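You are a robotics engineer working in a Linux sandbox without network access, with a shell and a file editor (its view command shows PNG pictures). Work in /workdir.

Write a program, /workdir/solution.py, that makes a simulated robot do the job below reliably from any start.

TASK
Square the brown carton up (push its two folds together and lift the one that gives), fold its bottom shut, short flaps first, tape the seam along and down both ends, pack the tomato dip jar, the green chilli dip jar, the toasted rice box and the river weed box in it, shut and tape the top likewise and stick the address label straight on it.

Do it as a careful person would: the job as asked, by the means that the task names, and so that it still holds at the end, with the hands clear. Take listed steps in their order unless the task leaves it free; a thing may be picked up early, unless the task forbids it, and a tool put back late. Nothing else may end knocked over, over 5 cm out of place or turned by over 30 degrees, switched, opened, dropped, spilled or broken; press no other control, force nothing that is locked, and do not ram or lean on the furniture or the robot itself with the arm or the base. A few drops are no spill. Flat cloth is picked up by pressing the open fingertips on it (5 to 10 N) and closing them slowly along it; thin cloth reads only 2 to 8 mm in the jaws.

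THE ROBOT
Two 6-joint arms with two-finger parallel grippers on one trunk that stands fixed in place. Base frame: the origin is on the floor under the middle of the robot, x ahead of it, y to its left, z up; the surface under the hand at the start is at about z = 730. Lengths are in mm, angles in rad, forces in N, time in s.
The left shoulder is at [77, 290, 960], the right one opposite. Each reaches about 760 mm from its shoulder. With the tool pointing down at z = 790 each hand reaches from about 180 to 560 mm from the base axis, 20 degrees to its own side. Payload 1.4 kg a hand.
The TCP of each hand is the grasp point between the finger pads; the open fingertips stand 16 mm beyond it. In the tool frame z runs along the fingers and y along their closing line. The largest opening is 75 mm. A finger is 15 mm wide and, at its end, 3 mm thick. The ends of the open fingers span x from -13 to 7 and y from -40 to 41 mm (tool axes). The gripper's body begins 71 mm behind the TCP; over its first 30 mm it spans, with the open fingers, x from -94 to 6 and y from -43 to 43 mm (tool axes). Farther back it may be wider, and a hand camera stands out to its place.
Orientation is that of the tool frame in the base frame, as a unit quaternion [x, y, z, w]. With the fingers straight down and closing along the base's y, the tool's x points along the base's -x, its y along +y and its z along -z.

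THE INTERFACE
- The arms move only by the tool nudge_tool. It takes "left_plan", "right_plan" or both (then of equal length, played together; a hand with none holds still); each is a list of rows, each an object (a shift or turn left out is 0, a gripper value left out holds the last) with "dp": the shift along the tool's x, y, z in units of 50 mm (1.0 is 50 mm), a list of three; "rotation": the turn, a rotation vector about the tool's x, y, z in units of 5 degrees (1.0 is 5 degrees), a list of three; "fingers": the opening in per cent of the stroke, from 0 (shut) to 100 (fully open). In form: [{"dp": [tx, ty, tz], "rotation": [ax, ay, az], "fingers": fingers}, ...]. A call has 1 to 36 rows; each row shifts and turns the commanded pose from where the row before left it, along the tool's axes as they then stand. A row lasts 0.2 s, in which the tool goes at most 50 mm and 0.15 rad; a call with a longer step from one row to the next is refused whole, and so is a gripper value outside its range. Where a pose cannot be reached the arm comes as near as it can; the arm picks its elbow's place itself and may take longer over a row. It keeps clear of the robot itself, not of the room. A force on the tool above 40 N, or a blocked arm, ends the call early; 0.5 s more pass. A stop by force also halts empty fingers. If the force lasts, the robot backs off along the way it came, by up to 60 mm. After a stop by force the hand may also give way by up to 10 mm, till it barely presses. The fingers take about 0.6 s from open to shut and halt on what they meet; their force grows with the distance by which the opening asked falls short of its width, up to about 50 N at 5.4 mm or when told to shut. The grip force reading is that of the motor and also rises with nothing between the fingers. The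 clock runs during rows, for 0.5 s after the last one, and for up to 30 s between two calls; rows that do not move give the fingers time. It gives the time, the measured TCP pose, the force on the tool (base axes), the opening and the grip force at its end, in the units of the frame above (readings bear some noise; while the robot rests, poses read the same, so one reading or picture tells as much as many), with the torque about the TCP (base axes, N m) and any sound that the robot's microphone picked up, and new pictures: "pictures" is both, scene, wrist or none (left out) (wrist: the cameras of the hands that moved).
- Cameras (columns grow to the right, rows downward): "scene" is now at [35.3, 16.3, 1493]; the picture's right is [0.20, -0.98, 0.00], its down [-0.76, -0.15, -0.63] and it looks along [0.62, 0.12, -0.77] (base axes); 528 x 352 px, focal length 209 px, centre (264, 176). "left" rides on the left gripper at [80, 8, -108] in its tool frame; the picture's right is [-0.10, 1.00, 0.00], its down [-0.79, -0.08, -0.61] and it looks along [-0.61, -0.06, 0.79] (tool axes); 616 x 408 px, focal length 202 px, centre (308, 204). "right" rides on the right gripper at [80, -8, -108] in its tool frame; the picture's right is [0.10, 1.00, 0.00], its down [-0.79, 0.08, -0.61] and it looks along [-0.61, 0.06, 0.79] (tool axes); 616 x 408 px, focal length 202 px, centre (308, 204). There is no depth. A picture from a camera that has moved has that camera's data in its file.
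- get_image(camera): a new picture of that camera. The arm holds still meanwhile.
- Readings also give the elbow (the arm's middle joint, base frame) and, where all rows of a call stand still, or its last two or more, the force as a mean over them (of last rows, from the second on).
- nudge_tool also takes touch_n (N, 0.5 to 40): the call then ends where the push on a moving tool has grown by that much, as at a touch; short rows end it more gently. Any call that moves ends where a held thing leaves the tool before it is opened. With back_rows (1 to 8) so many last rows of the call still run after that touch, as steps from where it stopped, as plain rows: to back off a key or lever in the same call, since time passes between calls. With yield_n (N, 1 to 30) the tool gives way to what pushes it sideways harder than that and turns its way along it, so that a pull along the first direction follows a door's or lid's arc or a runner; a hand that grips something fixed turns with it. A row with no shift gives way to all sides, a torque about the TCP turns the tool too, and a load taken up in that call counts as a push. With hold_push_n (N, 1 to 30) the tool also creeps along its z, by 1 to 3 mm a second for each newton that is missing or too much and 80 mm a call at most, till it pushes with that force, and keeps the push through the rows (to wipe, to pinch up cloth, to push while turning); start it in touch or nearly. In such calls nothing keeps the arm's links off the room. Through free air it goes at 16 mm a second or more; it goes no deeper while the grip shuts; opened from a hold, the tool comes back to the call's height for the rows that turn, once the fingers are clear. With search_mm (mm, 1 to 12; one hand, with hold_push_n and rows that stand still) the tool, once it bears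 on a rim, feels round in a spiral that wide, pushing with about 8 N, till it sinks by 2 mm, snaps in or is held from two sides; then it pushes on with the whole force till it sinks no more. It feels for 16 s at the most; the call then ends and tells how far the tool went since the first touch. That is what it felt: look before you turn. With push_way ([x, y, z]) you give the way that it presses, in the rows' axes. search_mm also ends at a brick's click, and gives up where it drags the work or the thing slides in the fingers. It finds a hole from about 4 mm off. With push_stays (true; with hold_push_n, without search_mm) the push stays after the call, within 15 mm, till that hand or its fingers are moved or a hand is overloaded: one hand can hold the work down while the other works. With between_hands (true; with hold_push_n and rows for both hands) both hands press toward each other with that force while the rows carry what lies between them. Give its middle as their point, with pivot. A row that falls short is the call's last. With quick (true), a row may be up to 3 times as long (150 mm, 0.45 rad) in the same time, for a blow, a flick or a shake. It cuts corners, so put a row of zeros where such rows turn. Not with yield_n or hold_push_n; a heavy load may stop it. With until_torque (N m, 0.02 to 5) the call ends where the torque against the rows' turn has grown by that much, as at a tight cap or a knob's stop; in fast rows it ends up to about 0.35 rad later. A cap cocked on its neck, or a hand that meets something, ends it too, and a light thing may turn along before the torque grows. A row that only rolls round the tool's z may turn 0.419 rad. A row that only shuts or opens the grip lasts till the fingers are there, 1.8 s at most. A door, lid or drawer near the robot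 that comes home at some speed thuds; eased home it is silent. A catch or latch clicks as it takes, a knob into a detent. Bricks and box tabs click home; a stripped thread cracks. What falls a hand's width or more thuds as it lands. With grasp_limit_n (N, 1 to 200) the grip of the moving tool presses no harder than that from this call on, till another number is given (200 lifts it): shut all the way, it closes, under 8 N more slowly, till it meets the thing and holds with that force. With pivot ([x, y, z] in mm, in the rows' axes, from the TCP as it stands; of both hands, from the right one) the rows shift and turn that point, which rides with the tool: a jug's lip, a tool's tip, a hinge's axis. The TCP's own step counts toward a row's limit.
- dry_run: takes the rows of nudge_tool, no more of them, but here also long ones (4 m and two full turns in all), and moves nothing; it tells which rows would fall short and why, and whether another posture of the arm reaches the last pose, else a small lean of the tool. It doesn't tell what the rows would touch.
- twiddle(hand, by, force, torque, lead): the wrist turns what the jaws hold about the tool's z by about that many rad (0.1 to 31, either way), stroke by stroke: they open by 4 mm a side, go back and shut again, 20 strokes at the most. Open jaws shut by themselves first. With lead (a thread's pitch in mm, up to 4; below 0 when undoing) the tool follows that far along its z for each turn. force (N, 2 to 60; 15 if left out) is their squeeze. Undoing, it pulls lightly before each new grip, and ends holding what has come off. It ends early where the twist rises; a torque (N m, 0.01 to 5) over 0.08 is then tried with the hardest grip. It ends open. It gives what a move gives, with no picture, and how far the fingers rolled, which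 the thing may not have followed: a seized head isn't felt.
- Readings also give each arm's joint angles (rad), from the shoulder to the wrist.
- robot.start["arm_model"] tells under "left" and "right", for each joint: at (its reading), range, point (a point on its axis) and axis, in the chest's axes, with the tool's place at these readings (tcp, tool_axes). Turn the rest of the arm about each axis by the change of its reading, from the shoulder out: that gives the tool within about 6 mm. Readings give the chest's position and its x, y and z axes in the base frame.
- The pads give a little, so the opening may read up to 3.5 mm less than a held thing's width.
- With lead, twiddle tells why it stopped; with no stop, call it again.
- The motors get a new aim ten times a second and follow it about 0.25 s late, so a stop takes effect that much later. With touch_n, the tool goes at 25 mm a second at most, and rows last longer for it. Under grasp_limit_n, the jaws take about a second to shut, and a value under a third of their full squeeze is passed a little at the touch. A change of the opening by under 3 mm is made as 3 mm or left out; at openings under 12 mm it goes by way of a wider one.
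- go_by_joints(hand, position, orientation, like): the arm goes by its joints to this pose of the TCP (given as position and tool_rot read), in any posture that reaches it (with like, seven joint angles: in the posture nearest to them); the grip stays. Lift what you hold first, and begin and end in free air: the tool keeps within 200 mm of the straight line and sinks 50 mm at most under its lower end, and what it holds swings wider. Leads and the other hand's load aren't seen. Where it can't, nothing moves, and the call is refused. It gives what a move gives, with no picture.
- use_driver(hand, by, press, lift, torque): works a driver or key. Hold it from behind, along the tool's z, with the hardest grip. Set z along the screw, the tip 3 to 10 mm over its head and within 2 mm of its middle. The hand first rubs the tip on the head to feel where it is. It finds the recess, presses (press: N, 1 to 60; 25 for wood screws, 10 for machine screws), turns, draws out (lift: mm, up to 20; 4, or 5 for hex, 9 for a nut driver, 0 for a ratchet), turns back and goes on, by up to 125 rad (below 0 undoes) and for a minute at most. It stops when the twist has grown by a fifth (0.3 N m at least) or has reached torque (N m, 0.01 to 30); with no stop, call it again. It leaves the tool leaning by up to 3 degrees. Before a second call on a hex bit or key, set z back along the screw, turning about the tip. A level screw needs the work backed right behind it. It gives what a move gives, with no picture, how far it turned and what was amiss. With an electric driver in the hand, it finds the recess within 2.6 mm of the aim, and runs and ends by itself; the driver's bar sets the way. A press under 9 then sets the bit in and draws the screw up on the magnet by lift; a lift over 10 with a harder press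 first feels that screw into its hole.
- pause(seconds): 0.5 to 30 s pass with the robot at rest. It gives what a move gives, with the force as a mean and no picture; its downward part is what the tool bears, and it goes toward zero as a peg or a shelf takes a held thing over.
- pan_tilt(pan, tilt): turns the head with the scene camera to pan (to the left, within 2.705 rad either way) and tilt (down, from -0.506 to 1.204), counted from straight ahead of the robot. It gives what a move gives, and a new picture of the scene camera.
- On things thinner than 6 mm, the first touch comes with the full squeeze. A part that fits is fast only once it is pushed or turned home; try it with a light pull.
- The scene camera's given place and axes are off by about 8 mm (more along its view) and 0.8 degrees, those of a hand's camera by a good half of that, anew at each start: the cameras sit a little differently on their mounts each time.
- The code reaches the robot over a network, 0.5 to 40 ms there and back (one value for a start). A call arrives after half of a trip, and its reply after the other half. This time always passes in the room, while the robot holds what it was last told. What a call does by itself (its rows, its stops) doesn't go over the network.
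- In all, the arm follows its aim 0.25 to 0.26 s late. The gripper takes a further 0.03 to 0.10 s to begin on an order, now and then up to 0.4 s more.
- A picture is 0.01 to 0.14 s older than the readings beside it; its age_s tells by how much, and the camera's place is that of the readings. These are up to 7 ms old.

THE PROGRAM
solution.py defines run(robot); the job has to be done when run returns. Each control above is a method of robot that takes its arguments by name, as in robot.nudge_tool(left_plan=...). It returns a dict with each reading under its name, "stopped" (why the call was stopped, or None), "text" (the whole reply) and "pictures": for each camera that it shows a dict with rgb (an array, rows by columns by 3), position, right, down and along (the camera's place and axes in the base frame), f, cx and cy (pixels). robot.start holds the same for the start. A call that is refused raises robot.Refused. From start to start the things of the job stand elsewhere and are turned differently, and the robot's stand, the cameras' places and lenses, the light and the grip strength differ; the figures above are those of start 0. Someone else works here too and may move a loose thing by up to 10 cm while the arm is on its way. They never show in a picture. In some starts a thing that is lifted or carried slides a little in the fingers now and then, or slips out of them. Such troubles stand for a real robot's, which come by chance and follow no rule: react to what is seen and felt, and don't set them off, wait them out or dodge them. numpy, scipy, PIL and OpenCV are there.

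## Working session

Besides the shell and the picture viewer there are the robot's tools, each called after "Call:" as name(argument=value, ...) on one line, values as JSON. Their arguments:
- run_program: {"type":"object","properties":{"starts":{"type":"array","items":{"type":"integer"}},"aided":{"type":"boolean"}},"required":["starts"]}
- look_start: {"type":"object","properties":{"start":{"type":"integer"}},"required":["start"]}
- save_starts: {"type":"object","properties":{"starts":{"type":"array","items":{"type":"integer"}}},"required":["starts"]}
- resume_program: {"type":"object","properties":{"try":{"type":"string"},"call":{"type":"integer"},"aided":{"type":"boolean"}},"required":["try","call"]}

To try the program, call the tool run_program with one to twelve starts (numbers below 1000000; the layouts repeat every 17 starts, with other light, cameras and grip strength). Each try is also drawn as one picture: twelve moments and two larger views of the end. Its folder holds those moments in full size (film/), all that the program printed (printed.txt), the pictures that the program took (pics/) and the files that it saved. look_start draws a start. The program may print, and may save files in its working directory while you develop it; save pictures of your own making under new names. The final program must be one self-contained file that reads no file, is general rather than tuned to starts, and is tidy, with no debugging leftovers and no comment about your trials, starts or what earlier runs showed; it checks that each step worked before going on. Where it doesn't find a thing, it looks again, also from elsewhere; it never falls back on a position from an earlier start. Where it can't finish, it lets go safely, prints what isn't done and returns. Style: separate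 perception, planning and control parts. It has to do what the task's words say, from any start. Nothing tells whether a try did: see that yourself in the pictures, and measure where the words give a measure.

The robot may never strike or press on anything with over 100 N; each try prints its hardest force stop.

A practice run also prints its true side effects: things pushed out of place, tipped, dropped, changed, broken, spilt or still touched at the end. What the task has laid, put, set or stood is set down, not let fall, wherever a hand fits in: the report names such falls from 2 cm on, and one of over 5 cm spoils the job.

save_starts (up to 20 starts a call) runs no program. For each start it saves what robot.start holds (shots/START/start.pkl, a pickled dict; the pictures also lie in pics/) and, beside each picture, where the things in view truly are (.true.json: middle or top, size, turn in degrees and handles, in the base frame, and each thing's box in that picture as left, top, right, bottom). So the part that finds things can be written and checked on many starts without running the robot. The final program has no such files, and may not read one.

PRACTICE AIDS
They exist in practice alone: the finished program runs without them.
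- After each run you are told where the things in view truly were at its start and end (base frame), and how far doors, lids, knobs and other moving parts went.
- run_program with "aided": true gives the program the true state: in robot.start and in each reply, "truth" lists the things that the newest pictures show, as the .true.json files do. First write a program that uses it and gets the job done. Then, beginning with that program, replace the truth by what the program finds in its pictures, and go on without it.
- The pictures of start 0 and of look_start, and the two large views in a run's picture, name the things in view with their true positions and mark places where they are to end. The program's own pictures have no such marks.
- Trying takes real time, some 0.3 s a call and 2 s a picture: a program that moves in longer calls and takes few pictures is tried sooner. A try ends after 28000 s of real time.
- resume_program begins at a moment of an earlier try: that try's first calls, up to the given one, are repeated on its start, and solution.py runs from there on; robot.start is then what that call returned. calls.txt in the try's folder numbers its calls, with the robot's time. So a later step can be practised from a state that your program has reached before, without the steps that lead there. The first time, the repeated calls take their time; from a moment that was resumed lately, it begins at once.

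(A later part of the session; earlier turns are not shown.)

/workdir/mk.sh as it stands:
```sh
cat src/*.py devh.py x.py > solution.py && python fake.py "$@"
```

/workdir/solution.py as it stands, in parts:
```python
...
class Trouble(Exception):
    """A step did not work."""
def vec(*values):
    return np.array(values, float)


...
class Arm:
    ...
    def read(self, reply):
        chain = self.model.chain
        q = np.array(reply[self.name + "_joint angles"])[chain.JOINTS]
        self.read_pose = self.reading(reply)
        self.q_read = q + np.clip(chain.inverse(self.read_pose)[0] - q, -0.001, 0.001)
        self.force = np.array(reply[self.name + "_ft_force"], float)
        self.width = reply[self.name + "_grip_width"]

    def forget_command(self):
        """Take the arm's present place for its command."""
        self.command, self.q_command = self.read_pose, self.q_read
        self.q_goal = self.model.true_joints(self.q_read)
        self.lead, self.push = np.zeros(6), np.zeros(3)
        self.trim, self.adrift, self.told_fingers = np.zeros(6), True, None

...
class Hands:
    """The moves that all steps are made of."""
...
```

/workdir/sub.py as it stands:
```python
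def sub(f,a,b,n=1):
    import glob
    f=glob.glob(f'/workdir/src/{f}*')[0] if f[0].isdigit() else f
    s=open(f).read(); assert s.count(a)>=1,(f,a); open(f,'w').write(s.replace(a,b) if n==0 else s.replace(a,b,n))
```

View /workdir/pics/a.png

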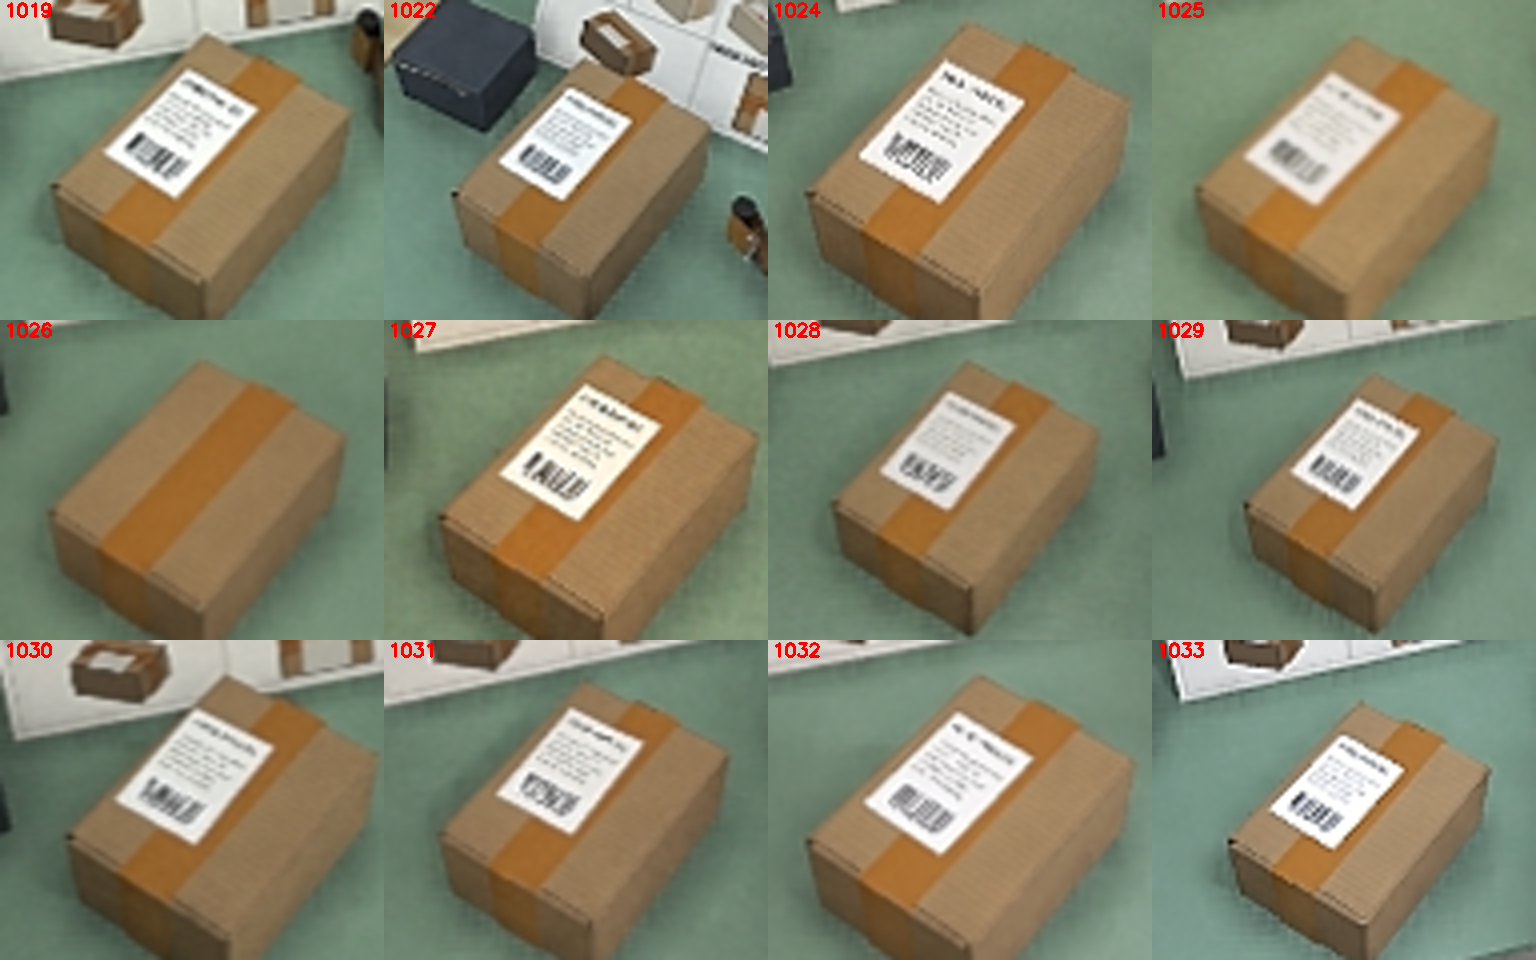

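```bash
cd /workdir; export OMP_NUM_THREADS=1 OPENBLAS_NUM_THREADS=1; cp x.py /tmp/x_keep.py; cat x.py; sed -n 1,200p fake.py | tail -40; nproc
```

```text
TRIES=8
def main(j):
    among=j.eyes.find_among
    def logged(G,*a):
        r=among(G,*a)
        if not isinstance(G[0],Carton): say('AMONG',describe(r),r and r.pose.R[:,2].round(2),r and r.pose.R[2].round(2),'TRUE',[(v['centre'],v['yaw'],v['tilt']) for n,v in j.rig.seen.items() if n.endswith(G[0].name)])
        return r
    j.eyes.find_among=logged
    say('undone',j.do())
def fake_patches():
    Eyes.find_among=lambda self,G,*a: self.world.put(G[0])
_trace(TapingPlanner,'toppling')
"""kinematic stand-in with stub eyes: fake.py [starts] [v]; catches errors and unreachable poses before a real run"""
import pickle,os,numpy as np,sys,io,contextlib,time
D=f'/tmp/fk/w{os.getpid()%7}_{sys.argv[1] if len(sys.argv)>1 else 0}'; os.makedirs(D,exist_ok=True); os.chdir(D)
src=compile(open('/workdir/solution.py').read(),'solution.py','exec')
def one(S):
    g={}; exec(src,g); Pose,Rot=g['Pose'],g['Rotation']; S=g['START']=g['START'] if S is None else S
    class F:
        class Refused(Exception): pass
        def __init__(s):
            s.start=pickle.load(open(f'/workdir/shots/{S%17}/start.pkl','rb')); s.r=dict(s.start,stopped=None,text='',truth=None)
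        def rep(s):
            r=dict(s.r)
            for h,a in g['ARMS'].items():
                q=s.q.setdefault(h,a.q_command); c=s.c.setdefault(h,a.command); q=q-s.lead.get(h,0)
                P=a.model.chain.forward(q); r[h+'_position']=P.p; r[h+'_tool_rot']=Rot.from_matrix(P.R).as_quat(); r[h+'_joint angles']=np.insert(q,2,0); r[h+'_grip_width']=s.w.setdefault(h,a.width)
            return r
        q,c,w,lead={},{},{},{}
        def nudge_tool(s,**k):
            s.rep(); fr=sys._getframe(); names=[]
            while fr: names.append(fr.f_code.co_name); ends=fr.f_locals['ends'] if fr.f_code.co_name=='play' and 'ends' in fr.f_locals else locals().get('ends'); fr=fr.f_back
            for h,a in g['ARMS'].items():
                for row in k.get(h+'_plan',[]):
                    s.c[h]=s.c[h]*Pose(np.array(row['dp'])*50,g['exp_rot'](np.radians(np.array(row['rotation'])*5))); s.q[h]=a.model.chain.inverse(s.c[h])[0]
                    if 'fingers' in row: s.w[h]=row['fingers']*.75 or (21.8 if 'take_gun' in names else 45 if 'pick' in names else 2.7 if 'grip_card' in names else s.w[h]*(a.holds is not None))
                if a in ends: s.lead[h]=(ends[a][3]+a.carrying(ends[a][2]))/1.13
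            return s.rep()
        def go_by_joints(s,hand,position,orientation,like):
            s.rep(); a=g['ARMS'][hand]; s.c[hand]=Pose(position,Rot.from_quat(orientation).as_matrix()); s.q[hand]=a.model.chain.inverse(s.c[hand])[0]; return s.rep()
        def __getattr__(s,n): return lambda **k: s.rep()
    def find(self,thing,*a,**k): return self.world.put(thing)
    def survey(j):
        W=pickle.load(open('/workdir/worlds.pkl','rb')); vars(j.world).update(g['unplain'](W[S%17 if S%17 in W else 5])); j.park(j.left,j.right)
        j.place=j.plan.work_place()
    g['Eyes'].find=find; g['Eyes'].check_grip=lambda *a:True; g['Eyes'].taped_share=lambda *a:1; g['Eyes'].fit=lambda self,v,t,*a:type('F',(),dict(thing=t)); g['Job'].survey=survey; g['Eyes'].refresh=lambda *a:0; g['Eyes'].find_among=lambda self,G:self.world.put(G[0]); g['TRIES']=1; g['FAKE']=True
    if 'fake_patches' in g: g['fake_patches']()
    o=io.StringIO(); t=time.time()
    with contextlib.redirect_stdout(o): g['run'](F())
    L=o.getvalue().strip().split('\n'); os.replace('log.txt',f'/tmp/fk/log{S}.txt'); os.replace('snaps.pkl',f'/tmp/fk/snaps{S}.pkl')
    print(S,f'{time.time()-t:.0f}s',*(L if 'v' in sys.argv else [l for l in L if '!!' in l] or ['ok',L[-1]]))
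for S in [int(a) for a in sys.argv[1:] if a.isdigit()] or (range(17) if 'all' in sys.argv else [None]): one(S)
1
```

```bash
cd /workdir; export OMP_NUM_THREADS=1 OPENBLAS_NUM_THREADS=1
cat >> x.py <<'E'
_grasp=Hands.grasp
def _g(self,thing,hold):
    _grasp(self,thing,hold)
    if isinstance(thing,Label):
        hold.arm.forget_command(); raise Trouble('a move ended early: injected')
Hands.grasp=_g
E
./mk.sh 6 v | tail -25; cp /tmp/x_keep.py x.py; ./mk.sh 14; cat src/*.py > solution.py; python -c "import ast;ast.parse(open('solution.py').read())"; diff solution.py old/solution_130.py
```

```text
6 26s Gripping the label farther from its feeder, since a move ended early: injected [632] undone [] calls 632
14 29s ok calls 704
3622,3628c3622
<         try:
<             self.grasp(label, hold)
<         except Trouble as trouble:
<             print(f"Gripping the label farther from its feeder, since {trouble}")
<             self.move(arm, Go(grip.moved(5 * back), hold.opening), speed=50)
<             self.rig.grip(arm, 0, grasp_limit_n=label.SQUEEZE)
<         arm.take(self.world.things.pop(label.name).drooping(arm.pose), hold)
---
>         self.grasp(label, hold)
3629a3624,3625
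>         arm.take(label.drooping(arm.pose), hold)
>         del self.world.things[label.name]
```

```bash
cd /workdir; grep -n -i "run [0-9]\|start [0-9]\|trial\|todo\|debug\|truth\|aided\|open(\|pickle\|imwrite\|practice\|earlier" solution.py; echo ---; grep -n "#" solution.py | grep -v "# ====\|# ----" | head -20; echo ---; grep -n "print(" solution.py; echo ---; python - <<'E'
import ast,re,collections
s=open('solution.py').read(); t=ast.parse(s)
words=collections.Counter(re.findall(r'[A-Za-z_]\w*',s))
for n in ast.walk(t):
    if isinstance(n,(ast.FunctionDef,ast.ClassDef)) and words[n.name]<2 and not n.name.startswith('__'): print('unused',n.name,n.lineno)
    if isinstance(n,ast.Name) and isinstance(n.ctx,ast.Store) and words[n.id]<2: print('unused var',n.id,n.lineno)
print(len(s.splitlines()),max(map(len,s.splitlines())))
E
sed -n 1,40p solution.py; for s in 1019 1025 1027 1031 1033; do echo == $s; cut -c1-200 runs/130_start$s/printed.txt; done
```

```text
2088:        It presses harder on the left wall for each gap that earlier strokes have left."""
---
10:# Geometry: poses, the arm's kinematics and the shapes of the things
670:# Perception: pictures, silhouettes and calibration
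673:# The middle and the half width of each paint, in log(red / green) and log(blue / green).
1029:# Perception: finding the table and the things on it
1177:# Planning
2292:# Control
2885:# The job
---
3625:            print(f"Gripping the label farther from its feeder, since {trouble}")
3676:                print(f"Trouble with the step '{words}': {trouble}")
3686:                print(f"Trouble in getting clear: {trouble}")
3723:    print("Not done: " + "; ".join(undone) + "." if undone else "The carton is packed, taped and labelled.")
---
unused run 3721
unused var ROLLER_RADIUS 509
3723 140
import copy
import re

import cv2
import numpy as np
from scipy.ndimage import find_objects, map_coordinates
from scipy.spatial.transform import Rotation

# ======================================================================
# Geometry: poses, the arm's kinematics and the shapes of the things
# ======================================================================

TABLE = 730.0
PLATE_FRONT, PLATE_TOP = 175.0, 896.0
X, Y, Z = np.eye(3)


class Trouble(Exception):
    """A step did not work."""


def vec(*values):
    return np.array(values, float)


def norm(v):
    return np.linalg.norm(v, axis=-1)


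def unit(v):
    return np.asarray(v, float) / norm(v)[..., None]


def cross(a, b):
    return a[..., [1, 2, 0]] * b[..., [2, 0, 1]] - a[..., [2, 0, 1]] * b[..., [1, 2, 0]]


def apply(R, v):
    v = np.asarray(v, float)
    return v @ R.T if R.ndim == 2 else (R @ v[..., None])[..., 0]
== 1019
Trouble with the step 'square the carton up': a move ended early: stopped in row 4 (left hand): the force on the tool passed its limit at 40 N (the readings are from after the stop); the commanded pos
Trouble with the step 'fold its bottom': a move ended early: stopped in row 11 (left hand): the arm was blocked; the commanded pose is now the measured one
Trouble with the step 'fold its top': a move ended early: stopped in row 5 (left hand): the arm was blocked; the commanded pose is now the measured one
The carton is packed, taped and labelled.
== 1025
Trouble with the step 'tape its bottom': a move ended early: stopped in row 1 (right hand): the held thing left the tool; the commanded pose is now the measured one
The carton is packed, taped and labelled.
== 1027
Trouble with the step 'square the carton up': a move ended early: stopped in row 10 (right hand): the held thing left the tool; the commanded pose is now the measured one
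Trouble in getting clear: the river weed box was not found
Trouble with the step 'stand it bottom up': no way was found to take the river weed box
Trouble with the step 'pack the tomato dip jar': the grip missed the tomato dip jar
The carton is packed, taped and labelled.
== 1031
Trouble with the step 'stand it bottom up': the right hand cannot reach a place
The carton is packed, taped and labelled.
== 1033
Trouble with the step 'fold its top': a move ended early: stopped in row 13 (left hand): the force on the tool passed its limit at 40 N (the readings are from after the stop); the commanded pose is no
The carton is packed, taped and labelled.
```

```bash
cd /workdir; export OMP_NUM_THREADS=1 OPENBLAS_NUM_THREADS=1
cat > /tmp/e.py <<'E'
from sub import sub
sub('10', '''    ROLLER, ROLLER_RADIUS = vec(141, -50, 29), 12.0
''', '''    ROLLER = vec(141, -50, 29)
''')
sub('10', '''import copy
import re
''', '''"""Squares a carton up, folds and tapes its bottom, packs it, shuts and tapes its top and labels it.

The parts: geometry, perception, planning, control, and the job's steps, which put them together.
Lengths are in mm and forces in N.
"""
import copy
import re
''')
E
PYTHONPATH=/workdir python /tmp/e.py; grep -c ROLLER_RADIUS src/*.py devh.py | grep -v ":0"; ./mk.sh 3; cat src/*.py > solution.py; python -c "
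g={}; exec(open('solution.py').read(),g); print(g['run'])"; cp solution.py old/solution_131.py; rm -rf /tmp/src_131; cp -r src /tmp/src_131
```

```text
3 44s ok calls 713
<function run at 0x7f5a485822a0>
```

Call:
run_program(starts=[1026,1034,1035,1036,1037,1038,1039,1040,1041,1042,1043,1044])

```text
start 1026: the program ran to its end; ended at 1647 s after 1183 calls; force stops 0; side effects: none; picture: runs/131_start1026/film.png
truly, at the start (base frame, mm): brown carton middle [508.0, -167.0, 732.0], turned -94.0 degrees; tomato dip jar middle [419.0, 20.0, 763.0], turned 50.0 degrees; brown carton inside top [466.0, -164.0, 808.0], turned -94.0 degrees; green chilli dip jar middle [428.0, 117.0, 763.0], turned -171.0 degrees; toasted rice box middle [609.0, 23.0, 750.0], turned -126.0 degrees; river weed box middle [553.0, 143.0, 747.0], turned -113.0 degrees; address label middle [710.0, 74.0, 805.0], turned -90.0 degrees; brown carton left bottom flap middle [427.0, -131.0, 738.0], turned to 0.0 degrees (shut 90.0, open 0.0); brown carton front bottom flap middle [421.0, -161.0, 732.0], turned to 0.0 degrees (shut 90.0, open 0.0); brown carton back bottom flap middle [412.0, -311.0, 741.0], turned to 0.0 degrees (shut 90.0, open 0.0); brown carton left wall middle [510.0, -136.0, 738.0], turned to 2.0 degrees (shut 90.0, open 0.0); brown carton back wall middle [498.0, -316.0, 741.0], turned to 178.0 degrees (shut 90.0, open 0.0); brown carton left top flap middle [592.0, -142.0, 738.0], turned to 0.0 degrees (shut 90.0, open 0.0); brown carton front top flap middle [594.0, -172.0, 732.0], turned to 0.0 degrees (shut 90.0, open 0.0); brown carton back top flap middle [584.0, -322.0, 741.0], turned to 0.0 degrees (shut 90.0, open 0.0); black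 die middle [516.0, 390.0, 742.0], turned -90.0 degrees
truly, at the end (base frame, mm): brown carton middle [565.0, -99.0, 780.0], turned -52.0 degrees; address label middle [527.0, -128.0, 830.0], turned -142.0 degrees; black die middle [516.0, 390.0, 742.0], turned -90.0 degrees; brass die middle [516.0, 310.0, 742.0], turned -90.0 degrees; copper die middle [516.0, 230.0, 742.0], turned -90.0 degrees; noodle press base middle [568.0, 580.0, 818.0], turned -90.0 degrees
truly, parts that move: brown carton left bottom flap turns from 90 (shut) to 0 (open) degrees: 0 at the start, 0 to 108.3 on the way, 89.7 at the end; brown carton front bottom flap turns from 90 (shut) to 0 (open) degrees: 0 at the start, 0 to 90.3 on the way, 90 at the end; brown carton back bottom flap turns from 90 (shut) to 0 (open) degrees: 0 at the start, -6.5 to 90.3 on the way, 90 at the end; brown carton left wall turns from 90 (shut) to 0 (open) degrees: 2 at the start, 2 to 135 on the way, 88.6 at the end; brown carton back wall turns from 90 (shut) to 0 (open) degrees: 178 at the start, 45 to 178 on the way, 91.4 at the end; brown carton left top flap turns from 90 (shut) to 0 (open) degrees: 0 at the start, -0.6 to 97 on the way, 89.8 at the end; brown carton front top flap turns from 90 (shut) to 0 (open) degrees: 0 at the start, -16.4 to 90.3 on the way, 90.1 at the end; brown carton back top flap turns from 90 (shut) to 0 (open) degrees: 0 at the start, -0.9 to 90.3 on the way, 90 at the end
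Trouble with the step 'pack the tomato dip jar': the grip missed the tomato dip jar
Trouble with the step 'tape its top': a move ended early: stopped in row 19 (right hand): the held thing left the tool; the commanded pose is now the measured one
The carton is packed, taped and labelled.

start 1034: the program ran to its end; ended at 1637 s after 1238 calls; force stops 0; side effects: none; picture: runs/131_start1034/film.png
truly, at the start (base frame, mm): tomato dip jar middle [422.0, 52.0, 763.0], turned 105.0 degrees; brown carton inside top [573.0, -68.0, 808.0], turned -177.0 degrees; green chilli dip jar middle [386.0, 187.0, 763.0], turned -35.0 degrees; toasted rice box middle [510.0, 74.0, 750.0], turned -90.0 degrees; river weed box middle [500.0, 178.0, 747.0], turned 92.0 degrees; address label middle [660.0, 124.0, 805.0], turned -90.0 degrees; brown carton right bottom flap middle [391.0, -39.0, 734.0], turned to -0.0 degrees (shut 90.0, open 0.0); brown carton right wall middle [396.0, -121.0, 734.0], turned to 2.0 degrees (shut 90.0, open 0.0); brown carton back wall middle [426.0, -119.0, 741.0], turned to 178.0 degrees (shut 90.0, open 0.0); brown carton back bottom flap middle [421.0, -33.0, 741.0], turned to 0.0 degrees (shut 90.0, open 0.0); black die middle [466.0, 440.0, 742.0], turned -90.0 degrees; brown carton right top flap middle [401.0, -203.0, 734.0], turned to -0.0 degrees (shut 90.0, open 0.0); brown carton back top flap middle [431.0, -206.0, 741.0], turned to 0.0 degrees (shut 90.0, open 0.0); brass die middle [466.0, 360.0, 742.0], turned -90.0 degrees; copper die middle [466.0, 280.0, 742.0], turned -90.0 degrees; noodle press base middle [518.0, 630.0, 818.0], turned -90.0 degrees
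truly, at the end (base frame, mm): brown carton middle [546.0, -83.0, 780.0], turned -48.0 degrees; tomato dip jar middle [469.0, -51.0, 770.0], turned 106.0 degrees; address label middle [510.0, -117.0, 830.0], turned -137.0 degrees; black die middle [466.0, 440.0, 742.0], turned -90.0 degrees; brass die middle [466.0, 360.0, 742.0], turned -90.0 degrees; copper die middle [466.0, 280.0, 742.0], turned -90.0 degrees; wing nut middle [561.0, 440.0, 740.0], turned -90.0 degrees; wing nut middle [561.0, 365.0, 740.0], turned -90.0 degrees; noodle press base middle [518.0, 630.0, 818.0], turned -90.0 degrees; hand wheel middle [561.0, 280.0, 737.0], turned -90.0 degrees
truly, parts that move: brown carton right bottom flap turns from 90 (shut) to 0 (open) degrees: -0 at the start, -0.2 to 157.9 on the way, 89.7 at the end; brown carton right wall turns from 90 (shut) to 0 (open) degrees: 2 at the start, 2 to 135 on the way, 88.6 at the end; brown carton back wall turns from 90 (shut) to 0 (open) degrees: 178 at the start, 45 to 178 on the way, 91.4 at the end; brown carton back bottom flap turns from 90 (shut) to 0 (open) degrees: 0 at the start, -27.5 to 90.3 on the way, 90 at the end; brown carton right top flap turns from 90 (shut) to 0 (open) degrees: -0 at the start, -5.7 to 146.8 on the way, 89.9 at the end; brown carton back top flap turns from 90 (shut) to 0 (open) degrees: 0 at the start, -5.9 to 90.3 on the way, 89.9 at the end; brown carton front bottom flap turns from 90 (shut) to 0 (open) degrees: 0 at the start, -2.7 to 90.3 on the way, 90 at the end; brown carton left top flap turns from 90 (shut) to 0 (open) degrees: 0 at the start, -0.8 to 102.9 on the way, 89.9 at the end
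Trouble with the step 'fold its top': a move ended early: stopped in row 15 (left hand): the arm was blocked (hand on something outside); the commanded pose is now the measured one
The carton is packed, taped and labelled.

start 1035: the program ran to its end; ended at 1500 s after 1114 calls; force stops 0; side effects: none; picture: runs/131_start1035/film.png
truly, at the start (base frame, mm): brown carton middle [477.0, -26.0, 732.0], turned -79.0 degrees; tomato dip jar middle [382.0, 130.0, 763.0], turned 93.0 degrees; brown carton inside top [436.0, -34.0, 808.0], turned -79.0 degrees; green chilli dip jar middle [363.0, 212.0, 763.0], turned -86.0 degrees; toasted rice box middle [481.0, 161.0, 750.0], turned -149.0 degrees; river weed box middle [275.0, 272.0, 747.0], turned -158.0 degrees; address label middle [641.0, 170.0, 805.0], turned -91.0 degrees; brown carton left bottom flap middle [390.0, -12.0, 738.0], turned to 0.0 degrees (shut 90.0, open 0.0); brown carton front bottom flap middle [392.0, -42.0, 732.0], turned to 0.0 degrees (shut 90.0, open 0.0); copper die middle [416.0, 330.0, 742.0], turned -90.0 degrees; brown carton back bottom flap middle [420.0, -189.0, 741.0], turned to 0.0 degrees (shut 90.0, open 0.0); brown carton left wall middle [471.0, 4.0, 738.0], turned to 2.0 degrees (shut 90.0, open 0.0); brass die middle [416.0, 410.0, 742.0], turned -90.0 degrees; hand wheel middle [511.0, 330.0, 737.0], turned -90.0 degrees; brown carton back wall middle [505.0, -173.0, 741.0], turned to 178.0 degrees (shut 90.0, open 0.0); brown carton left top flap middle [552.0, 19.0, 738.0], turned to 0.0 degrees (shut 90.0, open 0.0)
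truly, at the end (base frame, mm): brown carton middle [547.0, -87.0, 780.0], turned -50.0 degrees; tomato dip jar middle [471.0, -55.0, 770.0], turned -160.0 degrees; address label middle [507.0, -122.0, 830.0], turned -140.0 degrees; brass die middle [416.0, 410.0, 742.0], turned -90.0 degrees; black die middle [416.0, 490.0, 742.0], turned -90.0 degrees; copper die middle [416.0, 330.0, 742.0], turned -90.0 degrees; wing nut middle [511.0, 415.0, 740.0], turned -90.0 degrees; wing nut middle [511.0, 490.0, 740.0], turned -90.0 degrees; hand wheel middle [511.0, 330.0, 737.0], turned -90.0 degrees; noodle press base middle [468.0, 680.0, 818.0], turned -90.0 degrees; press spindle middle [621.0, 370.0, 780.0], turned -90.0 degrees
truly, parts that move: brown carton left bottom flap turns from 90 (shut) to 0 (open) degrees: 0 at the start, 0 to 104.9 on the way, 89.7 at the end; brown carton front bottom flap turns from 90 (shut) to 0 (open) degrees: 0 at the start, -3.7 to 90.3 on the way, 90 at the end; brown carton back bottom flap turns from 90 (shut) to 0 (open) degrees: 0 at the start, -27.7 to 90.3 on the way, 90 at the end; brown carton left wall turns from 90 (shut) to 0 (open) degrees: 2 at the start, 2 to 135 on the way, 89.8 at the end; brown carton back wall turns from 90 (shut) to 0 (open) degrees: 178 at the start, 45 to 178 on the way, 90.2 at the end; brown carton left top flap turns from 90 (shut) to 0 (open) degrees: 0 at the start, -0.5 to 102.9 on the way, 89.9 at the end; brown carton back top flap turns from 90 (shut) to 0 (open) degrees: 0 at the start, -6.9 to 90.3 on the way, 89.9 at the end; brown carton front top flap turns from 90 (shut) to 0 (open) degrees: 0 at the start, -7.5 to 90.3 on the way, 90.2 at the end
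The carton is packed, taped and labelled.

start 1036: the program ran to its end; ended at 1625 s after 1191 calls; force stops 0; side effects: none; picture: runs/131_start1036/film.png
truly, at the start (base frame, mm): brown carton middle [408.0, -150.0, 732.0], turned -17.0 degrees; tomato dip jar middle [337.0, 76.0, 763.0], turned -86.0 degrees; brown carton inside top [396.0, -190.0, 808.0], turned -17.0 degrees; green chilli dip jar middle [309.0, 157.0, 763.0], turned -64.0 degrees; toasted rice box middle [473.0, 57.0, 750.0], turned -95.0 degrees; river weed box middle [435.0, 154.0, 747.0], turned -101.0 degrees; address label middle [611.0, 111.0, 805.0], turned -91.0 degrees; brown carton left bottom flap middle [356.0, -220.0, 738.0], turned to 0.0 degrees (shut 90.0, open 0.0); brown carton front bottom flap middle [383.0, -232.0, 732.0], turned to 0.0 degrees (shut 90.0, open 0.0); brown carton left wall middle [379.0, -141.0, 738.0], turned to 2.0 degrees (shut 90.0, open 0.0); brown carton left top flap middle [403.0, -62.0, 738.0], turned to 0.0 degrees (shut 90.0, open 0.0); brown carton back bottom flap middle [527.0, -276.0, 741.0], turned to 0.0 degrees (shut 90.0, open 0.0); brown carton front top flap middle [433.0, -67.0, 732.0], turned to 0.0 degrees (shut 90.0, open 0.0); brown carton back wall middle [552.0, -193.0, 741.0], turned to 178.0 degrees (shut 90.0, open 0.0); black die middle [416.0, 440.0, 742.0], turned -90.0 degrees; red tape gun middle [496.0, -389.0, 759.0], turned -12.0 degrees
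truly, at the end (base frame, mm): brown carton middle [554.0, -90.0, 780.0], turned -49.0 degrees; tomato dip jar middle [479.0, -54.0, 770.0], turned -96.0 degrees; address label middle [517.0, -122.0, 830.0], turned -139.0 degrees; black die middle [416.0, 440.0, 742.0], turned -90.0 degrees; brass die middle [416.0, 360.0, 742.0], turned -90.0 degrees; copper die middle [416.0, 280.0, 742.0], turned -90.0 degrees; wing nut middle [511.0, 440.0, 740.0], turned -90.0 degrees; wing nut middle [511.0, 365.0, 740.0], turned -90.0 degrees; noodle press base middle [468.0, 630.0, 818.0], turned -90.0 degrees; hand wheel middle [511.0, 280.0, 737.0], turned -90.0 degrees
truly, parts that move: brown carton left bottom flap turns from 90 (shut) to 0 (open) degrees: 0 at the start, -0.1 to 98.4 on the way, 89.7 at the end; brown carton front bottom flap turns from 90 (shut) to 0 (open) degrees: 0 at the start, -3.9 to 90.3 on the way, 90 at the end; brown carton left wall turns from 90 (shut) to 0 (open) degrees: 2 at the start, 2 to 135 on the way, 89.3 at the end; brown carton left top flap turns from 90 (shut) to 0 (open) degrees: 0 at the start, -0.4 to 103.2 on the way, 89.9 at the end; brown carton back bottom flap turns from 90 (shut) to 0 (open) degrees: 0 at the start, -26.2 to 90.3 on the way, 90 at the end; brown carton front top flap turns from 90 (shut) to 0 (open) degrees: 0 at the start, -12.5 to 90.3 on the way, 90.2 at the end; brown carton back wall turns from 90 (shut) to 0 (open) degrees: 178 at the start, 45 to 178 on the way, 90.7 at the end; brown carton right bottom flap turns from 90 (shut) to 0 (open) degrees: -0 at the start, -0 to 147.4 on the way, 89.7 at the end
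Trouble with the step 'square the carton up': the carton fell flat again
Trouble with the step 'fold its bottom': a move ended early: stopped in row 11 (left hand): the arm was blocked; the commanded pose is now the measured one
The carton is packed, taped and labelled.

start 1037: the program ran to its end; ended at 1504 s after 1114 calls; force stops 0; side effects: none; picture: runs/131_start1037/film.png
truly, at the start (base frame, mm): tomato dip jar middle [304.0, 63.0, 763.0], turned -94.0 degrees; brown carton inside top [417.0, -109.0, 808.0], turned -115.0 degrees; green chilli dip jar middle [357.0, 173.0, 763.0], turned 62.0 degrees; toasted rice box middle [507.0, 48.0, 750.0], turned -45.0 degrees; river weed box middle [459.0, 160.0, 747.0], turned -69.0 degrees; address label middle [656.0, 137.0, 805.0], turned -94.0 degrees; brown carton back bottom flap middle [313.0, -225.0, 741.0], turned to 0.0 degrees (shut 90.0, open 0.0); brown carton front bottom flap middle [377.0, -90.0, 732.0], turned to 0.0 degrees (shut 90.0, open 0.0); brown carton left bottom flap middle [393.0, -64.0, 738.0], turned to 0.0 degrees (shut 90.0, open 0.0); brown carton back wall middle [391.0, -262.0, 741.0], turned to 178.0 degrees (shut 90.0, open 0.0); brown carton left wall middle [468.0, -99.0, 738.0], turned to 2.0 degrees (shut 90.0, open 0.0); copper die middle [416.0, 280.0, 742.0], turned -90.0 degrees; brown carton back top flap middle [469.0, -299.0, 741.0], turned to 0.0 degrees (shut 90.0, open 0.0); brown carton front top flap middle [533.0, -164.0, 732.0], turned to 0.0 degrees (shut 90.0, open 0.0); brown carton left top flap middle [542.0, -135.0, 738.0], turned to 0.0 degrees (shut 90.0, open 0.0); brass die middle [416.0, 360.0, 742.0], turned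 -90.0 degrees
truly, at the end (base frame, mm): brown carton middle [544.0, -91.0, 780.0], turned -51.0 degrees; tomato dip jar middle [471.0, -57.0, 770.0], turned 114.0 degrees; address label middle [513.0, -131.0, 830.0], turned -138.0 degrees; black die middle [416.0, 440.0, 742.0], turned -90.0 degrees; brass die middle [416.0, 360.0, 742.0], turned -90.0 degrees; copper die middle [416.0, 280.0, 742.0], turned -90.0 degrees; wing nut middle [511.0, 440.0, 740.0], turned -90.0 degrees; wing nut middle [511.0, 365.0, 740.0], turned -90.0 degrees; noodle press base middle [468.0, 630.0, 818.0], turned -90.0 degrees; hand wheel middle [511.0, 280.0, 737.0], turned -90.0 degrees
truly, parts that move: brown carton back bottom flap turns from 90 (shut) to 0 (open) degrees: 0 at the start, -13.9 to 90.3 on the way, 90 at the end; brown carton front bottom flap turns from 90 (shut) to 0 (open) degrees: 0 at the start, -1.2 to 90.3 on the way, 90 at the end; brown carton left bottom flap turns from 90 (shut) to 0 (open) degrees: 0 at the start, 0 to 105.4 on the way, 89.7 at the end; brown carton back wall turns from 90 (shut) to 0 (open) degrees: 178 at the start, 45 to 178 on the way, 91.4 at the end; brown carton left wall turns from 90 (shut) to 0 (open) degrees: 2 at the start, 2 to 135 on the way, 88.6 at the end; brown carton back top flap turns from 90 (shut) to 0 (open) degrees: 0 at the start, -1.1 to 90.3 on the way, 89.9 at the end; brown carton front top flap turns from 90 (shut) to 0 (open) degrees: 0 at the start, -9.2 to 90.3 on the way, 90.2 at the end; brown carton left top flap turns from 90 (shut) to 0 (open) degrees: 0 at the start, -0.4 to 101.7 on the way, 89.9 at the end
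Trouble with the step 'square the carton up': the carton did not stay square
Trouble with the step 'pack the tomato dip jar': the grip missed the tomato dip jar
The carton is packed, taped and labelled.

start 1038: the program ran to its end; ended at 1567 s after 1176 calls; force stops 0; side effects: ct label is still touched; picture: runs/131_start1038/film.png
truly, at the start (base frame, mm): brown carton middle [456.0, -158.0, 732.0], turned -71.0 degrees; tomato dip jar middle [393.0, 34.0, 763.0], turned -55.0 degrees; brown carton inside top [416.0, -172.0, 808.0], turned -71.0 degrees; green chilli dip jar middle [379.0, 140.0, 763.0], turned -137.0 degrees; toasted rice box middle [542.0, 31.0, 750.0], turned -97.0 degrees; river weed box middle [504.0, 117.0, 747.0], turned -79.0 degrees; address label middle [646.0, 74.0, 805.0], turned -97.0 degrees; brown carton left bottom flap middle [368.0, -156.0, 738.0], turned to 0.0 degrees (shut 90.0, open 0.0); brown carton front bottom flap middle [375.0, -186.0, 732.0], turned to 0.0 degrees (shut 90.0, open 0.0); brown carton left wall middle [446.0, -129.0, 738.0], turned to 2.0 degrees (shut 90.0, open 0.0); brown carton back bottom flap middle [424.0, -328.0, 741.0], turned to 0.0 degrees (shut 90.0, open 0.0); copper die middle [466.0, 230.0, 742.0], turned -90.0 degrees; brown carton back wall middle [505.0, -299.0, 741.0], turned to 178.0 degrees (shut 90.0, open 0.0); brown carton left top flap middle [524.0, -102.0, 738.0], turned to 0.0 degrees (shut 90.0, open 0.0); brown carton front top flap middle [538.0, -129.0, 732.0], turned to 0.0 degrees (shut 90.0, open 0.0); brass die middle [466.0, 310.0, 742.0], turned -90.0 degrees
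truly, at the end (base frame, mm): brown carton middle [554.0, -78.0, 780.0], turned -49.0 degrees; address label middle [242.0, 452.0, 943.0], turned -158.0 degrees; black die middle [466.0, 390.0, 742.0], turned -90.0 degrees; brass die middle [466.0, 310.0, 742.0], turned -90.0 degrees; copper die middle [466.0, 230.0, 742.0], turned -90.0 degrees; noodle press base middle [518.0, 580.0, 818.0], turned -90.0 degrees; wing nut middle [561.0, 390.0, 740.0], turned -90.0 degrees; wing nut middle [561.0, 315.0, 740.0], turned -90.0 degrees
truly, parts that move: brown carton left bottom flap turns from 90 (shut) to 0 (open) degrees: 0 at the start, 0 to 104.1 on the way, 89.7 at the end; brown carton front bottom flap turns from 90 (shut) to 0 (open) degrees: 0 at the start, -2.3 to 90.3 on the way, 90 at the end; brown carton left wall turns from 90 (shut) to 0 (open) degrees: 2 at the start, 2 to 135 on the way, 89.6 at the end; brown carton back bottom flap turns from 90 (shut) to 0 (open) degrees: 0 at the start, -24.3 to 90.3 on the way, 90 at the end; brown carton back wall turns from 90 (shut) to 0 (open) degrees: 178 at the start, 45 to 178 on the way, 90.4 at the end; brown carton left top flap turns from 90 (shut) to 0 (open) degrees: 0 at the start, 0 to 109.9 on the way, 89.9 at the end; brown carton front top flap turns from 90 (shut) to 0 (open) degrees: 0 at the start, -9.1 to 90.3 on the way, 90.2 at the end; brown carton back top flap turns from 90 (shut) to 0 (open) degrees: 0 at the start, -9.5 to 90.3 on the way, 90.1 at the end
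Trouble with the step 'fold its top': a move ended early: stopped in row 5 (left hand): the arm was blocked; the commanded pose is now the measured one
Trouble with the step 'lay the label on it': the label stayed on its feeder
Trouble with the step 'lay the label on it': no way was found to take the label
Trouble with the step 'lay the label on it': no way was found to take the label
Trouble with the step 'lay the label on it': no way was found to take the label
Trouble with the step 'lay the label on it': no way was found to take the label
Trouble with the step 'lay the label on it': no way was found to take the label
Trouble with the step 'lay the label on it': no way was found to take the label
Trouble with the step 'lay the label on it': no way was found to take the label
Not done: lay the label on it; press the label on.

start 1039: the program ran to its end; ended at 1705 s after 1209 calls; force stops 0; side effects: none; picture: runs/131_start1039/film.png
truly, at the start (base frame, mm): tomato dip jar middle [557.0, 136.0, 763.0], turned 172.0 degrees; brown carton inside top [375.0, -54.0, 808.0], turned -134.0 degrees; green chilli dip jar middle [502.0, 207.0, 763.0], turned -170.0 degrees; toasted rice box middle [480.0, 70.0, 750.0], turned 54.0 degrees; river weed box middle [588.0, 36.0, 747.0], turned -48.0 degrees; address label middle [672.0, -19.0, 805.0], turned -135.0 degrees; brown carton back wall middle [300.0, -191.0, 741.0], turned to 178.0 degrees (shut 90.0, open 0.0); brown carton back top flap middle [362.0, -251.0, 741.0], turned to 0.0 degrees (shut 90.0, open 0.0); brown carton back bottom flap middle [239.0, -130.0, 741.0], turned to 0.0 degrees (shut 90.0, open 0.0); brown carton front top flap middle [467.0, -144.0, 732.0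], turned to 0.0 degrees (shut 90.0, open 0.0); brown carton right bottom flap middle [220.0, -155.0, 734.0], turned to -0.0 degrees (shut 90.0, open 0.0); brown carton left wall middle [427.0, -62.0, 738.0], turned to 2.0 degrees (shut 90.0, open 0.0); brown carton left top flap middle [485.0, -120.0, 738.0], turned to 0.0 degrees (shut 90.0, open 0.0); brown carton front bottom flap middle [344.0, -23.0, 732.0], turned to 0.0 degrees (shut 90.0, open 0.0); brown carton left bottom flap middle [368.0, -5.0, 738.0], turned to 0.0 degrees (shut 90.0, open 0.0); red tape gun middle [208.0, -339.0, 759.0], turned -38.0 degrees
truly, at the end (base frame, mm): brown carton middle [544.0, -81.0, 780.0], turned -51.0 degrees; address label middle [508.0, -115.0, 830.0], turned -142.0 degrees; red tape gun middle [208.0, -340.0, 759.0], turned -40.0 degrees; light switch rocker middle [448.0, -660.0, 1193.0], turned to 7.0 degrees (shut -7.0, open 7.0)
truly, parts that move: brown carton back wall turns from 90 (shut) to 0 (open) degrees: 178 at the start, 45 to 178 on the way, 90.1 at the end; brown carton back top flap turns from 90 (shut) to 0 (open) degrees: 0 at the start, -0.8 to 90.3 on the way, 89.8 at the end; brown carton back bottom flap turns from 90 (shut) to 0 (open) degrees: 0 at the start, -13 to 90.3 on the way, 90 at the end; brown carton front top flap turns from 90 (shut) to 0 (open) degrees: 0 at the start, -8.9 to 90.3 on the way, 90.2 at the end; brown carton right bottom flap turns from 90 (shut) to 0 (open) degrees: -0 at the start, -3.9 to 151.5 on the way, 89.7 at the end; brown carton left wall turns from 90 (shut) to 0 (open) degrees: 2 at the start, 2 to 135 on the way, 89.9 at the end; brown carton left top flap turns from 90 (shut) to 0 (open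) degrees: 0 at the start, 0 to 103.2 on the way, 89.8 at the end; brown carton front bottom flap turns from 90 (shut) to 0 (open) degrees: 0 at the start, -2.8 to 90.3 on the way, 90 at the end
The carton is packed, taped and labelled.

start 1040: the program ran to its end; ended at 1506 s after 1122 calls; force stops 0; side effects: none; picture: runs/131_start1040/film.png
truly, at the start (base frame, mm): tomato dip jar middle [425.0, 74.0, 763.0], turned -155.0 degrees; brown carton inside top [481.0, -142.0, 808.0], turned -83.0 degrees; green chilli dip jar middle [373.0, 153.0, 763.0], turned 174.0 degrees; toasted rice box middle [674.0, -26.0, 750.0], turned 97.0 degrees; river weed box middle [474.0, 148.0, 747.0], turned -88.0 degrees; address label middle [617.0, 96.0, 805.0], turned -82.0 degrees; brown carton front bottom flap middle [437.0, -147.0, 732.0], turned to 0.0 degrees (shut 90.0, open 0.0); brown carton left bottom flap middle [438.0, -117.0, 738.0], turned to 0.0 degrees (shut 90.0, open 0.0); brown carton back bottom flap middle [455.0, -296.0, 741.0], turned to 0.0 degrees (shut 90.0, open 0.0); brown carton left wall middle [520.0, -107.0, 738.0], turned to 2.0 degrees (shut 90.0, open 0.0); brown carton back wall middle [541.0, -286.0, 741.0], turned to 178.0 degrees (shut 90.0, open 0.0); copper die middle [466.0, 280.0, 742.0], turned -90.0 degrees; brass die middle [466.0, 360.0, 742.0], turned -90.0 degrees; brown carton left top flap middle [602.0, -97.0, 738.0], turned to 0.0 degrees (shut 90.0, open 0.0); brown carton front top flap middle [609.0, -127.0, 732.0], turned to 0.0 degrees (shut 90.0, open 0.0); brown carton back top flap middle [627.0, -276.0, 741.0], turned to 0.0 degrees (shut 90.0, open 0.0)
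truly, at the end (base frame, mm): brown carton middle [552.0, -90.0, 780.0], turned -50.0 degrees; address label middle [517.0, -119.0, 830.0], turned -139.0 degrees; black die middle [466.0, 440.0, 742.0], turned -90.0 degrees; brass die middle [466.0, 360.0, 742.0], turned -90.0 degrees; copper die middle [466.0, 280.0, 742.0], turned -90.0 degrees; wing nut middle [561.0, 440.0, 740.0], turned -90.0 degrees; wing nut middle [561.0, 365.0, 740.0], turned -90.0 degrees; noodle press base middle [518.0, 630.0, 818.0], turned -90.0 degrees; hand wheel middle [561.0, 280.0, 737.0], turned -90.0 degrees
truly, parts that move: brown carton front bottom flap turns from 90 (shut) to 0 (open) degrees: 0 at the start, -1.9 to 90.3 on the way, 90 at the end; brown carton left bottom flap turns from 90 (shut) to 0 (open) degrees: 0 at the start, 0 to 104.8 on the way, 89.7 at the end; brown carton back bottom flap turns from 90 (shut) to 0 (open) degrees: 0 at the start, -27.3 to 90.3 on the way, 90 at the end; brown carton left wall turns from 90 (shut) to 0 (open) degrees: 2 at the start, 2 to 135 on the way, 89.6 at the end; brown carton back wall turns from 90 (shut) to 0 (open) degrees: 178 at the start, 45 to 178 on the way, 90.4 at the end; brown carton left top flap turns from 90 (shut) to 0 (open) degrees: 0 at the start, 0 to 101.9 on the way, 89.9 at the end; brown carton front top flap turns from 90 (shut) to 0 (open) degrees: 0 at the start, -9.7 to 90.3 on the way, 90.2 at the end; brown carton back top flap turns from 90 (shut) to 0 (open) degrees: 0 at the start, -5.4 to 90.3 on the way, 89.8 at the end
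The carton is packed, taped and labelled.

start 1041: the program ran to its end; ended at 1595 s after 1222 calls; force stops 0; side effects: none; picture: runs/131_start1041/film.png
truly, at the start (base frame, mm): tomato dip jar middle [374.0, 17.0, 763.0], turned -14.0 degrees; brown carton inside top [462.0, -131.0, 808.0], turned -82.0 degrees; green chilli dip jar middle [457.0, 36.0, 763.0], turned -118.0 degrees; toasted rice box middle [697.0, -185.0, 750.0], turned 14.0 degrees; river weed box middle [583.0, 68.0, 747.0], turned -80.0 degrees; address label middle [690.0, 48.0, 805.0], turned -82.0 degrees; brown carton left bottom flap middle [418.0, -107.0, 738.0], turned to 0.0 degrees (shut 90.0, open 0.0); brown carton front bottom flap middle [418.0, -138.0, 732.0], turned to 0.0 degrees (shut 90.0, open 0.0); brown carton back bottom flap middle [440.0, -286.0, 741.0], turned to 0.0 degrees (shut 90.0, open 0.0); brown carton left wall middle [499.0, -95.0, 738.0], turned to 2.0 degrees (shut 90.0, open 0.0); brown carton back wall middle [525.0, -273.0, 741.0], turned to 178.0 degrees (shut 90.0, open 0.0); brown carton left top flap middle [581.0, -83.0, 738.0], turned to 0.0 degrees (shut 90.0, open 0.0); brown carton front top flap middle [589.0, -113.0, 732.0], turned to 0.0 degrees (shut 90.0, open 0.0); copper die middle [516.0, 230.0, 742.0], turned -90.0 degrees; brown carton back top flap middle [611.0, -261.0, 741.0], turned to 0.0 degrees (shut 90.0, open 0.0); brass die middle [516.0, 310.0, 742.0], turned -90.0 degrees
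truly, at the end (base frame, mm): brown carton middle [552.0, -93.0, 780.0], turned -50.0 degrees; address label middle [517.0, -123.0, 830.0], turned -140.0 degrees; black die middle [516.0, 390.0, 742.0], turned -90.0 degrees; brass die middle [516.0, 310.0, 742.0], turned -90.0 degrees; copper die middle [516.0, 230.0, 742.0], turned -90.0 degrees; noodle press base middle [568.0, 580.0, 818.0], turned -90.0 degrees
truly, parts that move: brown carton left bottom flap turns from 90 (shut) to 0 (open) degrees: 0 at the start, 0 to 101 on the way, 89.7 at the end; brown carton front bottom flap turns from 90 (shut) to 0 (open) degrees: 0 at the start, -1.9 to 90.3 on the way, 90 at the end; brown carton back bottom flap turns from 90 (shut) to 0 (open) degrees: 0 at the start, -27.2 to 90.3 on the way, 90 at the end; brown carton left wall turns from 90 (shut) to 0 (open) degrees: 2 at the start, 2 to 135 on the way, 89.1 at the end; brown carton back wall turns from 90 (shut) to 0 (open) degrees: 178 at the start, 45 to 178 on the way, 90.9 at the end; brown carton left top flap turns from 90 (shut) to 0 (open) degrees: 0 at the start, -0.9 to 96.4 on the way, 89.9 at the end; brown carton front top flap turns from 90 (shut) to 0 (open) degrees: 0 at the start, -8.7 to 90.3 on the way, 90.2 at the end; brown carton back top flap turns from 90 (shut) to 0 (open) degrees: 0 at the start, -1.5 to 90.3 on the way, 89.9 at the end
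The carton is packed, taped and labelled.

start 1042: the program ran to its end; ended at 1457 s after 1087 calls; force stops 0; side effects: none; picture: runs/131_start1042/film.png
truly, at the start (base frame, mm): brown carton middle [442.0, -131.0, 732.0], turned -83.0 degrees; tomato dip jar middle [474.0, 133.0, 763.0], turned -75.0 degrees; brown carton inside top [400.0, -137.0, 808.0], turned -83.0 degrees; green chilli dip jar middle [381.0, 132.0, 763.0], turned -157.0 degrees; toasted rice box middle [627.0, 25.0, 750.0], turned 73.0 degrees; river weed box middle [582.0, 121.0, 747.0], turned -123.0 degrees; address label middle [736.0, 131.0, 805.0], turned -97.0 degrees; brown carton front bottom flap middle [356.0, -142.0, 732.0], turned to 0.0 degrees (shut 90.0, open 0.0); brown carton left bottom flap middle [356.0, -112.0, 738.0], turned to 0.0 degrees (shut 90.0, open 0.0); brown carton back bottom flap middle [376.0, -291.0, 741.0], turned to 0.0 degrees (shut 90.0, open 0.0); brown carton left wall middle [438.0, -101.0, 738.0], turned to 2.0 degrees (shut 90.0, open 0.0); brown carton back wall middle [461.0, -280.0, 741.0], turned to 178.0 degrees (shut 90.0, open 0.0); brown carton left top flap middle [520.0, -91.0, 738.0], turned to 0.0 degrees (shut 90.0, open 0.0); brown carton front top flap middle [528.0, -120.0, 732.0], turned to 0.0 degrees (shut 90.0, open 0.0); brown carton back top flap middle [547.0, -269.0, 741.0], turned to 0.0 degrees (shut 90.0, open 0.0); black die middle [516.0, 440.0, 742.0], turned -90.0 degrees
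truly, at the end (base frame, mm): brown carton middle [556.0, -94.0, 780.0], turned -49.0 degrees; address label middle [516.0, -125.0, 830.0], turned -139.0 degrees; black die middle [516.0, 440.0, 742.0], turned -90.0 degrees; brass die middle [516.0, 360.0, 742.0], turned -90.0 degrees; copper die middle [516.0, 280.0, 742.0], turned -90.0 degrees
truly, parts that move: brown carton front bottom flap turns from 90 (shut) to 0 (open) degrees: 0 at the start, -3.1 to 90.3 on the way, 90 at the end; brown carton left bottom flap turns from 90 (shut) to 0 (open) degrees: 0 at the start, 0 to 99.2 on the way, 89.7 at the end; brown carton back bottom flap turns from 90 (shut) to 0 (open) degrees: 0 at the start, -26.7 to 90.3 on the way, 90 at the end; brown carton left wall turns from 90 (shut) to 0 (open) degrees: 2 at the start, 2 to 135 on the way, 89.9 at the end; brown carton back wall turns from 90 (shut) to 0 (open) degrees: 178 at the start, 45 to 178 on the way, 90.1 at the end; brown carton left top flap turns from 90 (shut) to 0 (open) degrees: 0 at the start, 0 to 102.4 on the way, 89.9 at the end; brown carton front top flap turns from 90 (shut) to 0 (open) degrees: 0 at the start, -9.3 to 90.3 on the way, 90.2 at the end; brown carton back top flap turns from 90 (shut) to 0 (open) degrees: 0 at the start, -0.6 to 90.3 on the way, 89.9 at the end
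Trouble with the step 'stand it bottom up': the right hand cannot reach a place
The carton is packed, taped and labelled.

start 1043: the program ran to its end; ended at 1595 s after 1179 calls; force stops 0; side effects: none; picture: runs/131_start1043/film.png
truly, at the start (base frame, mm): brown carton middle [508.0, -167.0, 732.0], turned -94.0 degrees; tomato dip jar middle [419.0, 20.0, 763.0], turned 50.0 degrees; brown carton inside top [466.0, -164.0, 808.0], turned -94.0 degrees; green chilli dip jar middle [428.0, 117.0, 763.0], turned -171.0 degrees; toasted rice box middle [609.0, 23.0, 750.0], turned -126.0 degrees; river weed box middle [553.0, 143.0, 747.0], turned -113.0 degrees; address label middle [710.0, 74.0, 805.0], turned -90.0 degrees; brown carton back bottom flap middle [412.0, -311.0, 741.0], turned to 0.0 degrees (shut 90.0, open 0.0); brown carton front bottom flap middle [421.0, -161.0, 732.0], turned to 0.0 degrees (shut 90.0, open 0.0); brown carton left bottom flap middle [427.0, -131.0, 738.0], turned to 0.0 degrees (shut 90.0, open 0.0); brown carton back wall middle [498.0, -316.0, 741.0], turned to 178.0 degrees (shut 90.0, open 0.0); brown carton left wall middle [510.0, -136.0, 738.0], turned to 2.0 degrees (shut 90.0, open 0.0); brown carton back top flap middle [584.0, -322.0, 741.0], turned to 0.0 degrees (shut 90.0, open 0.0); brown carton front top flap middle [594.0, -172.0, 732.0], turned to 0.0 degrees (shut 90.0, open 0.0); brown carton left top flap middle [592.0, -142.0, 738.0], turned to 0.0 degrees (shut 90.0, open 0.0); black die middle [516.0, 390.0, 742.0], turned -90.0 degrees
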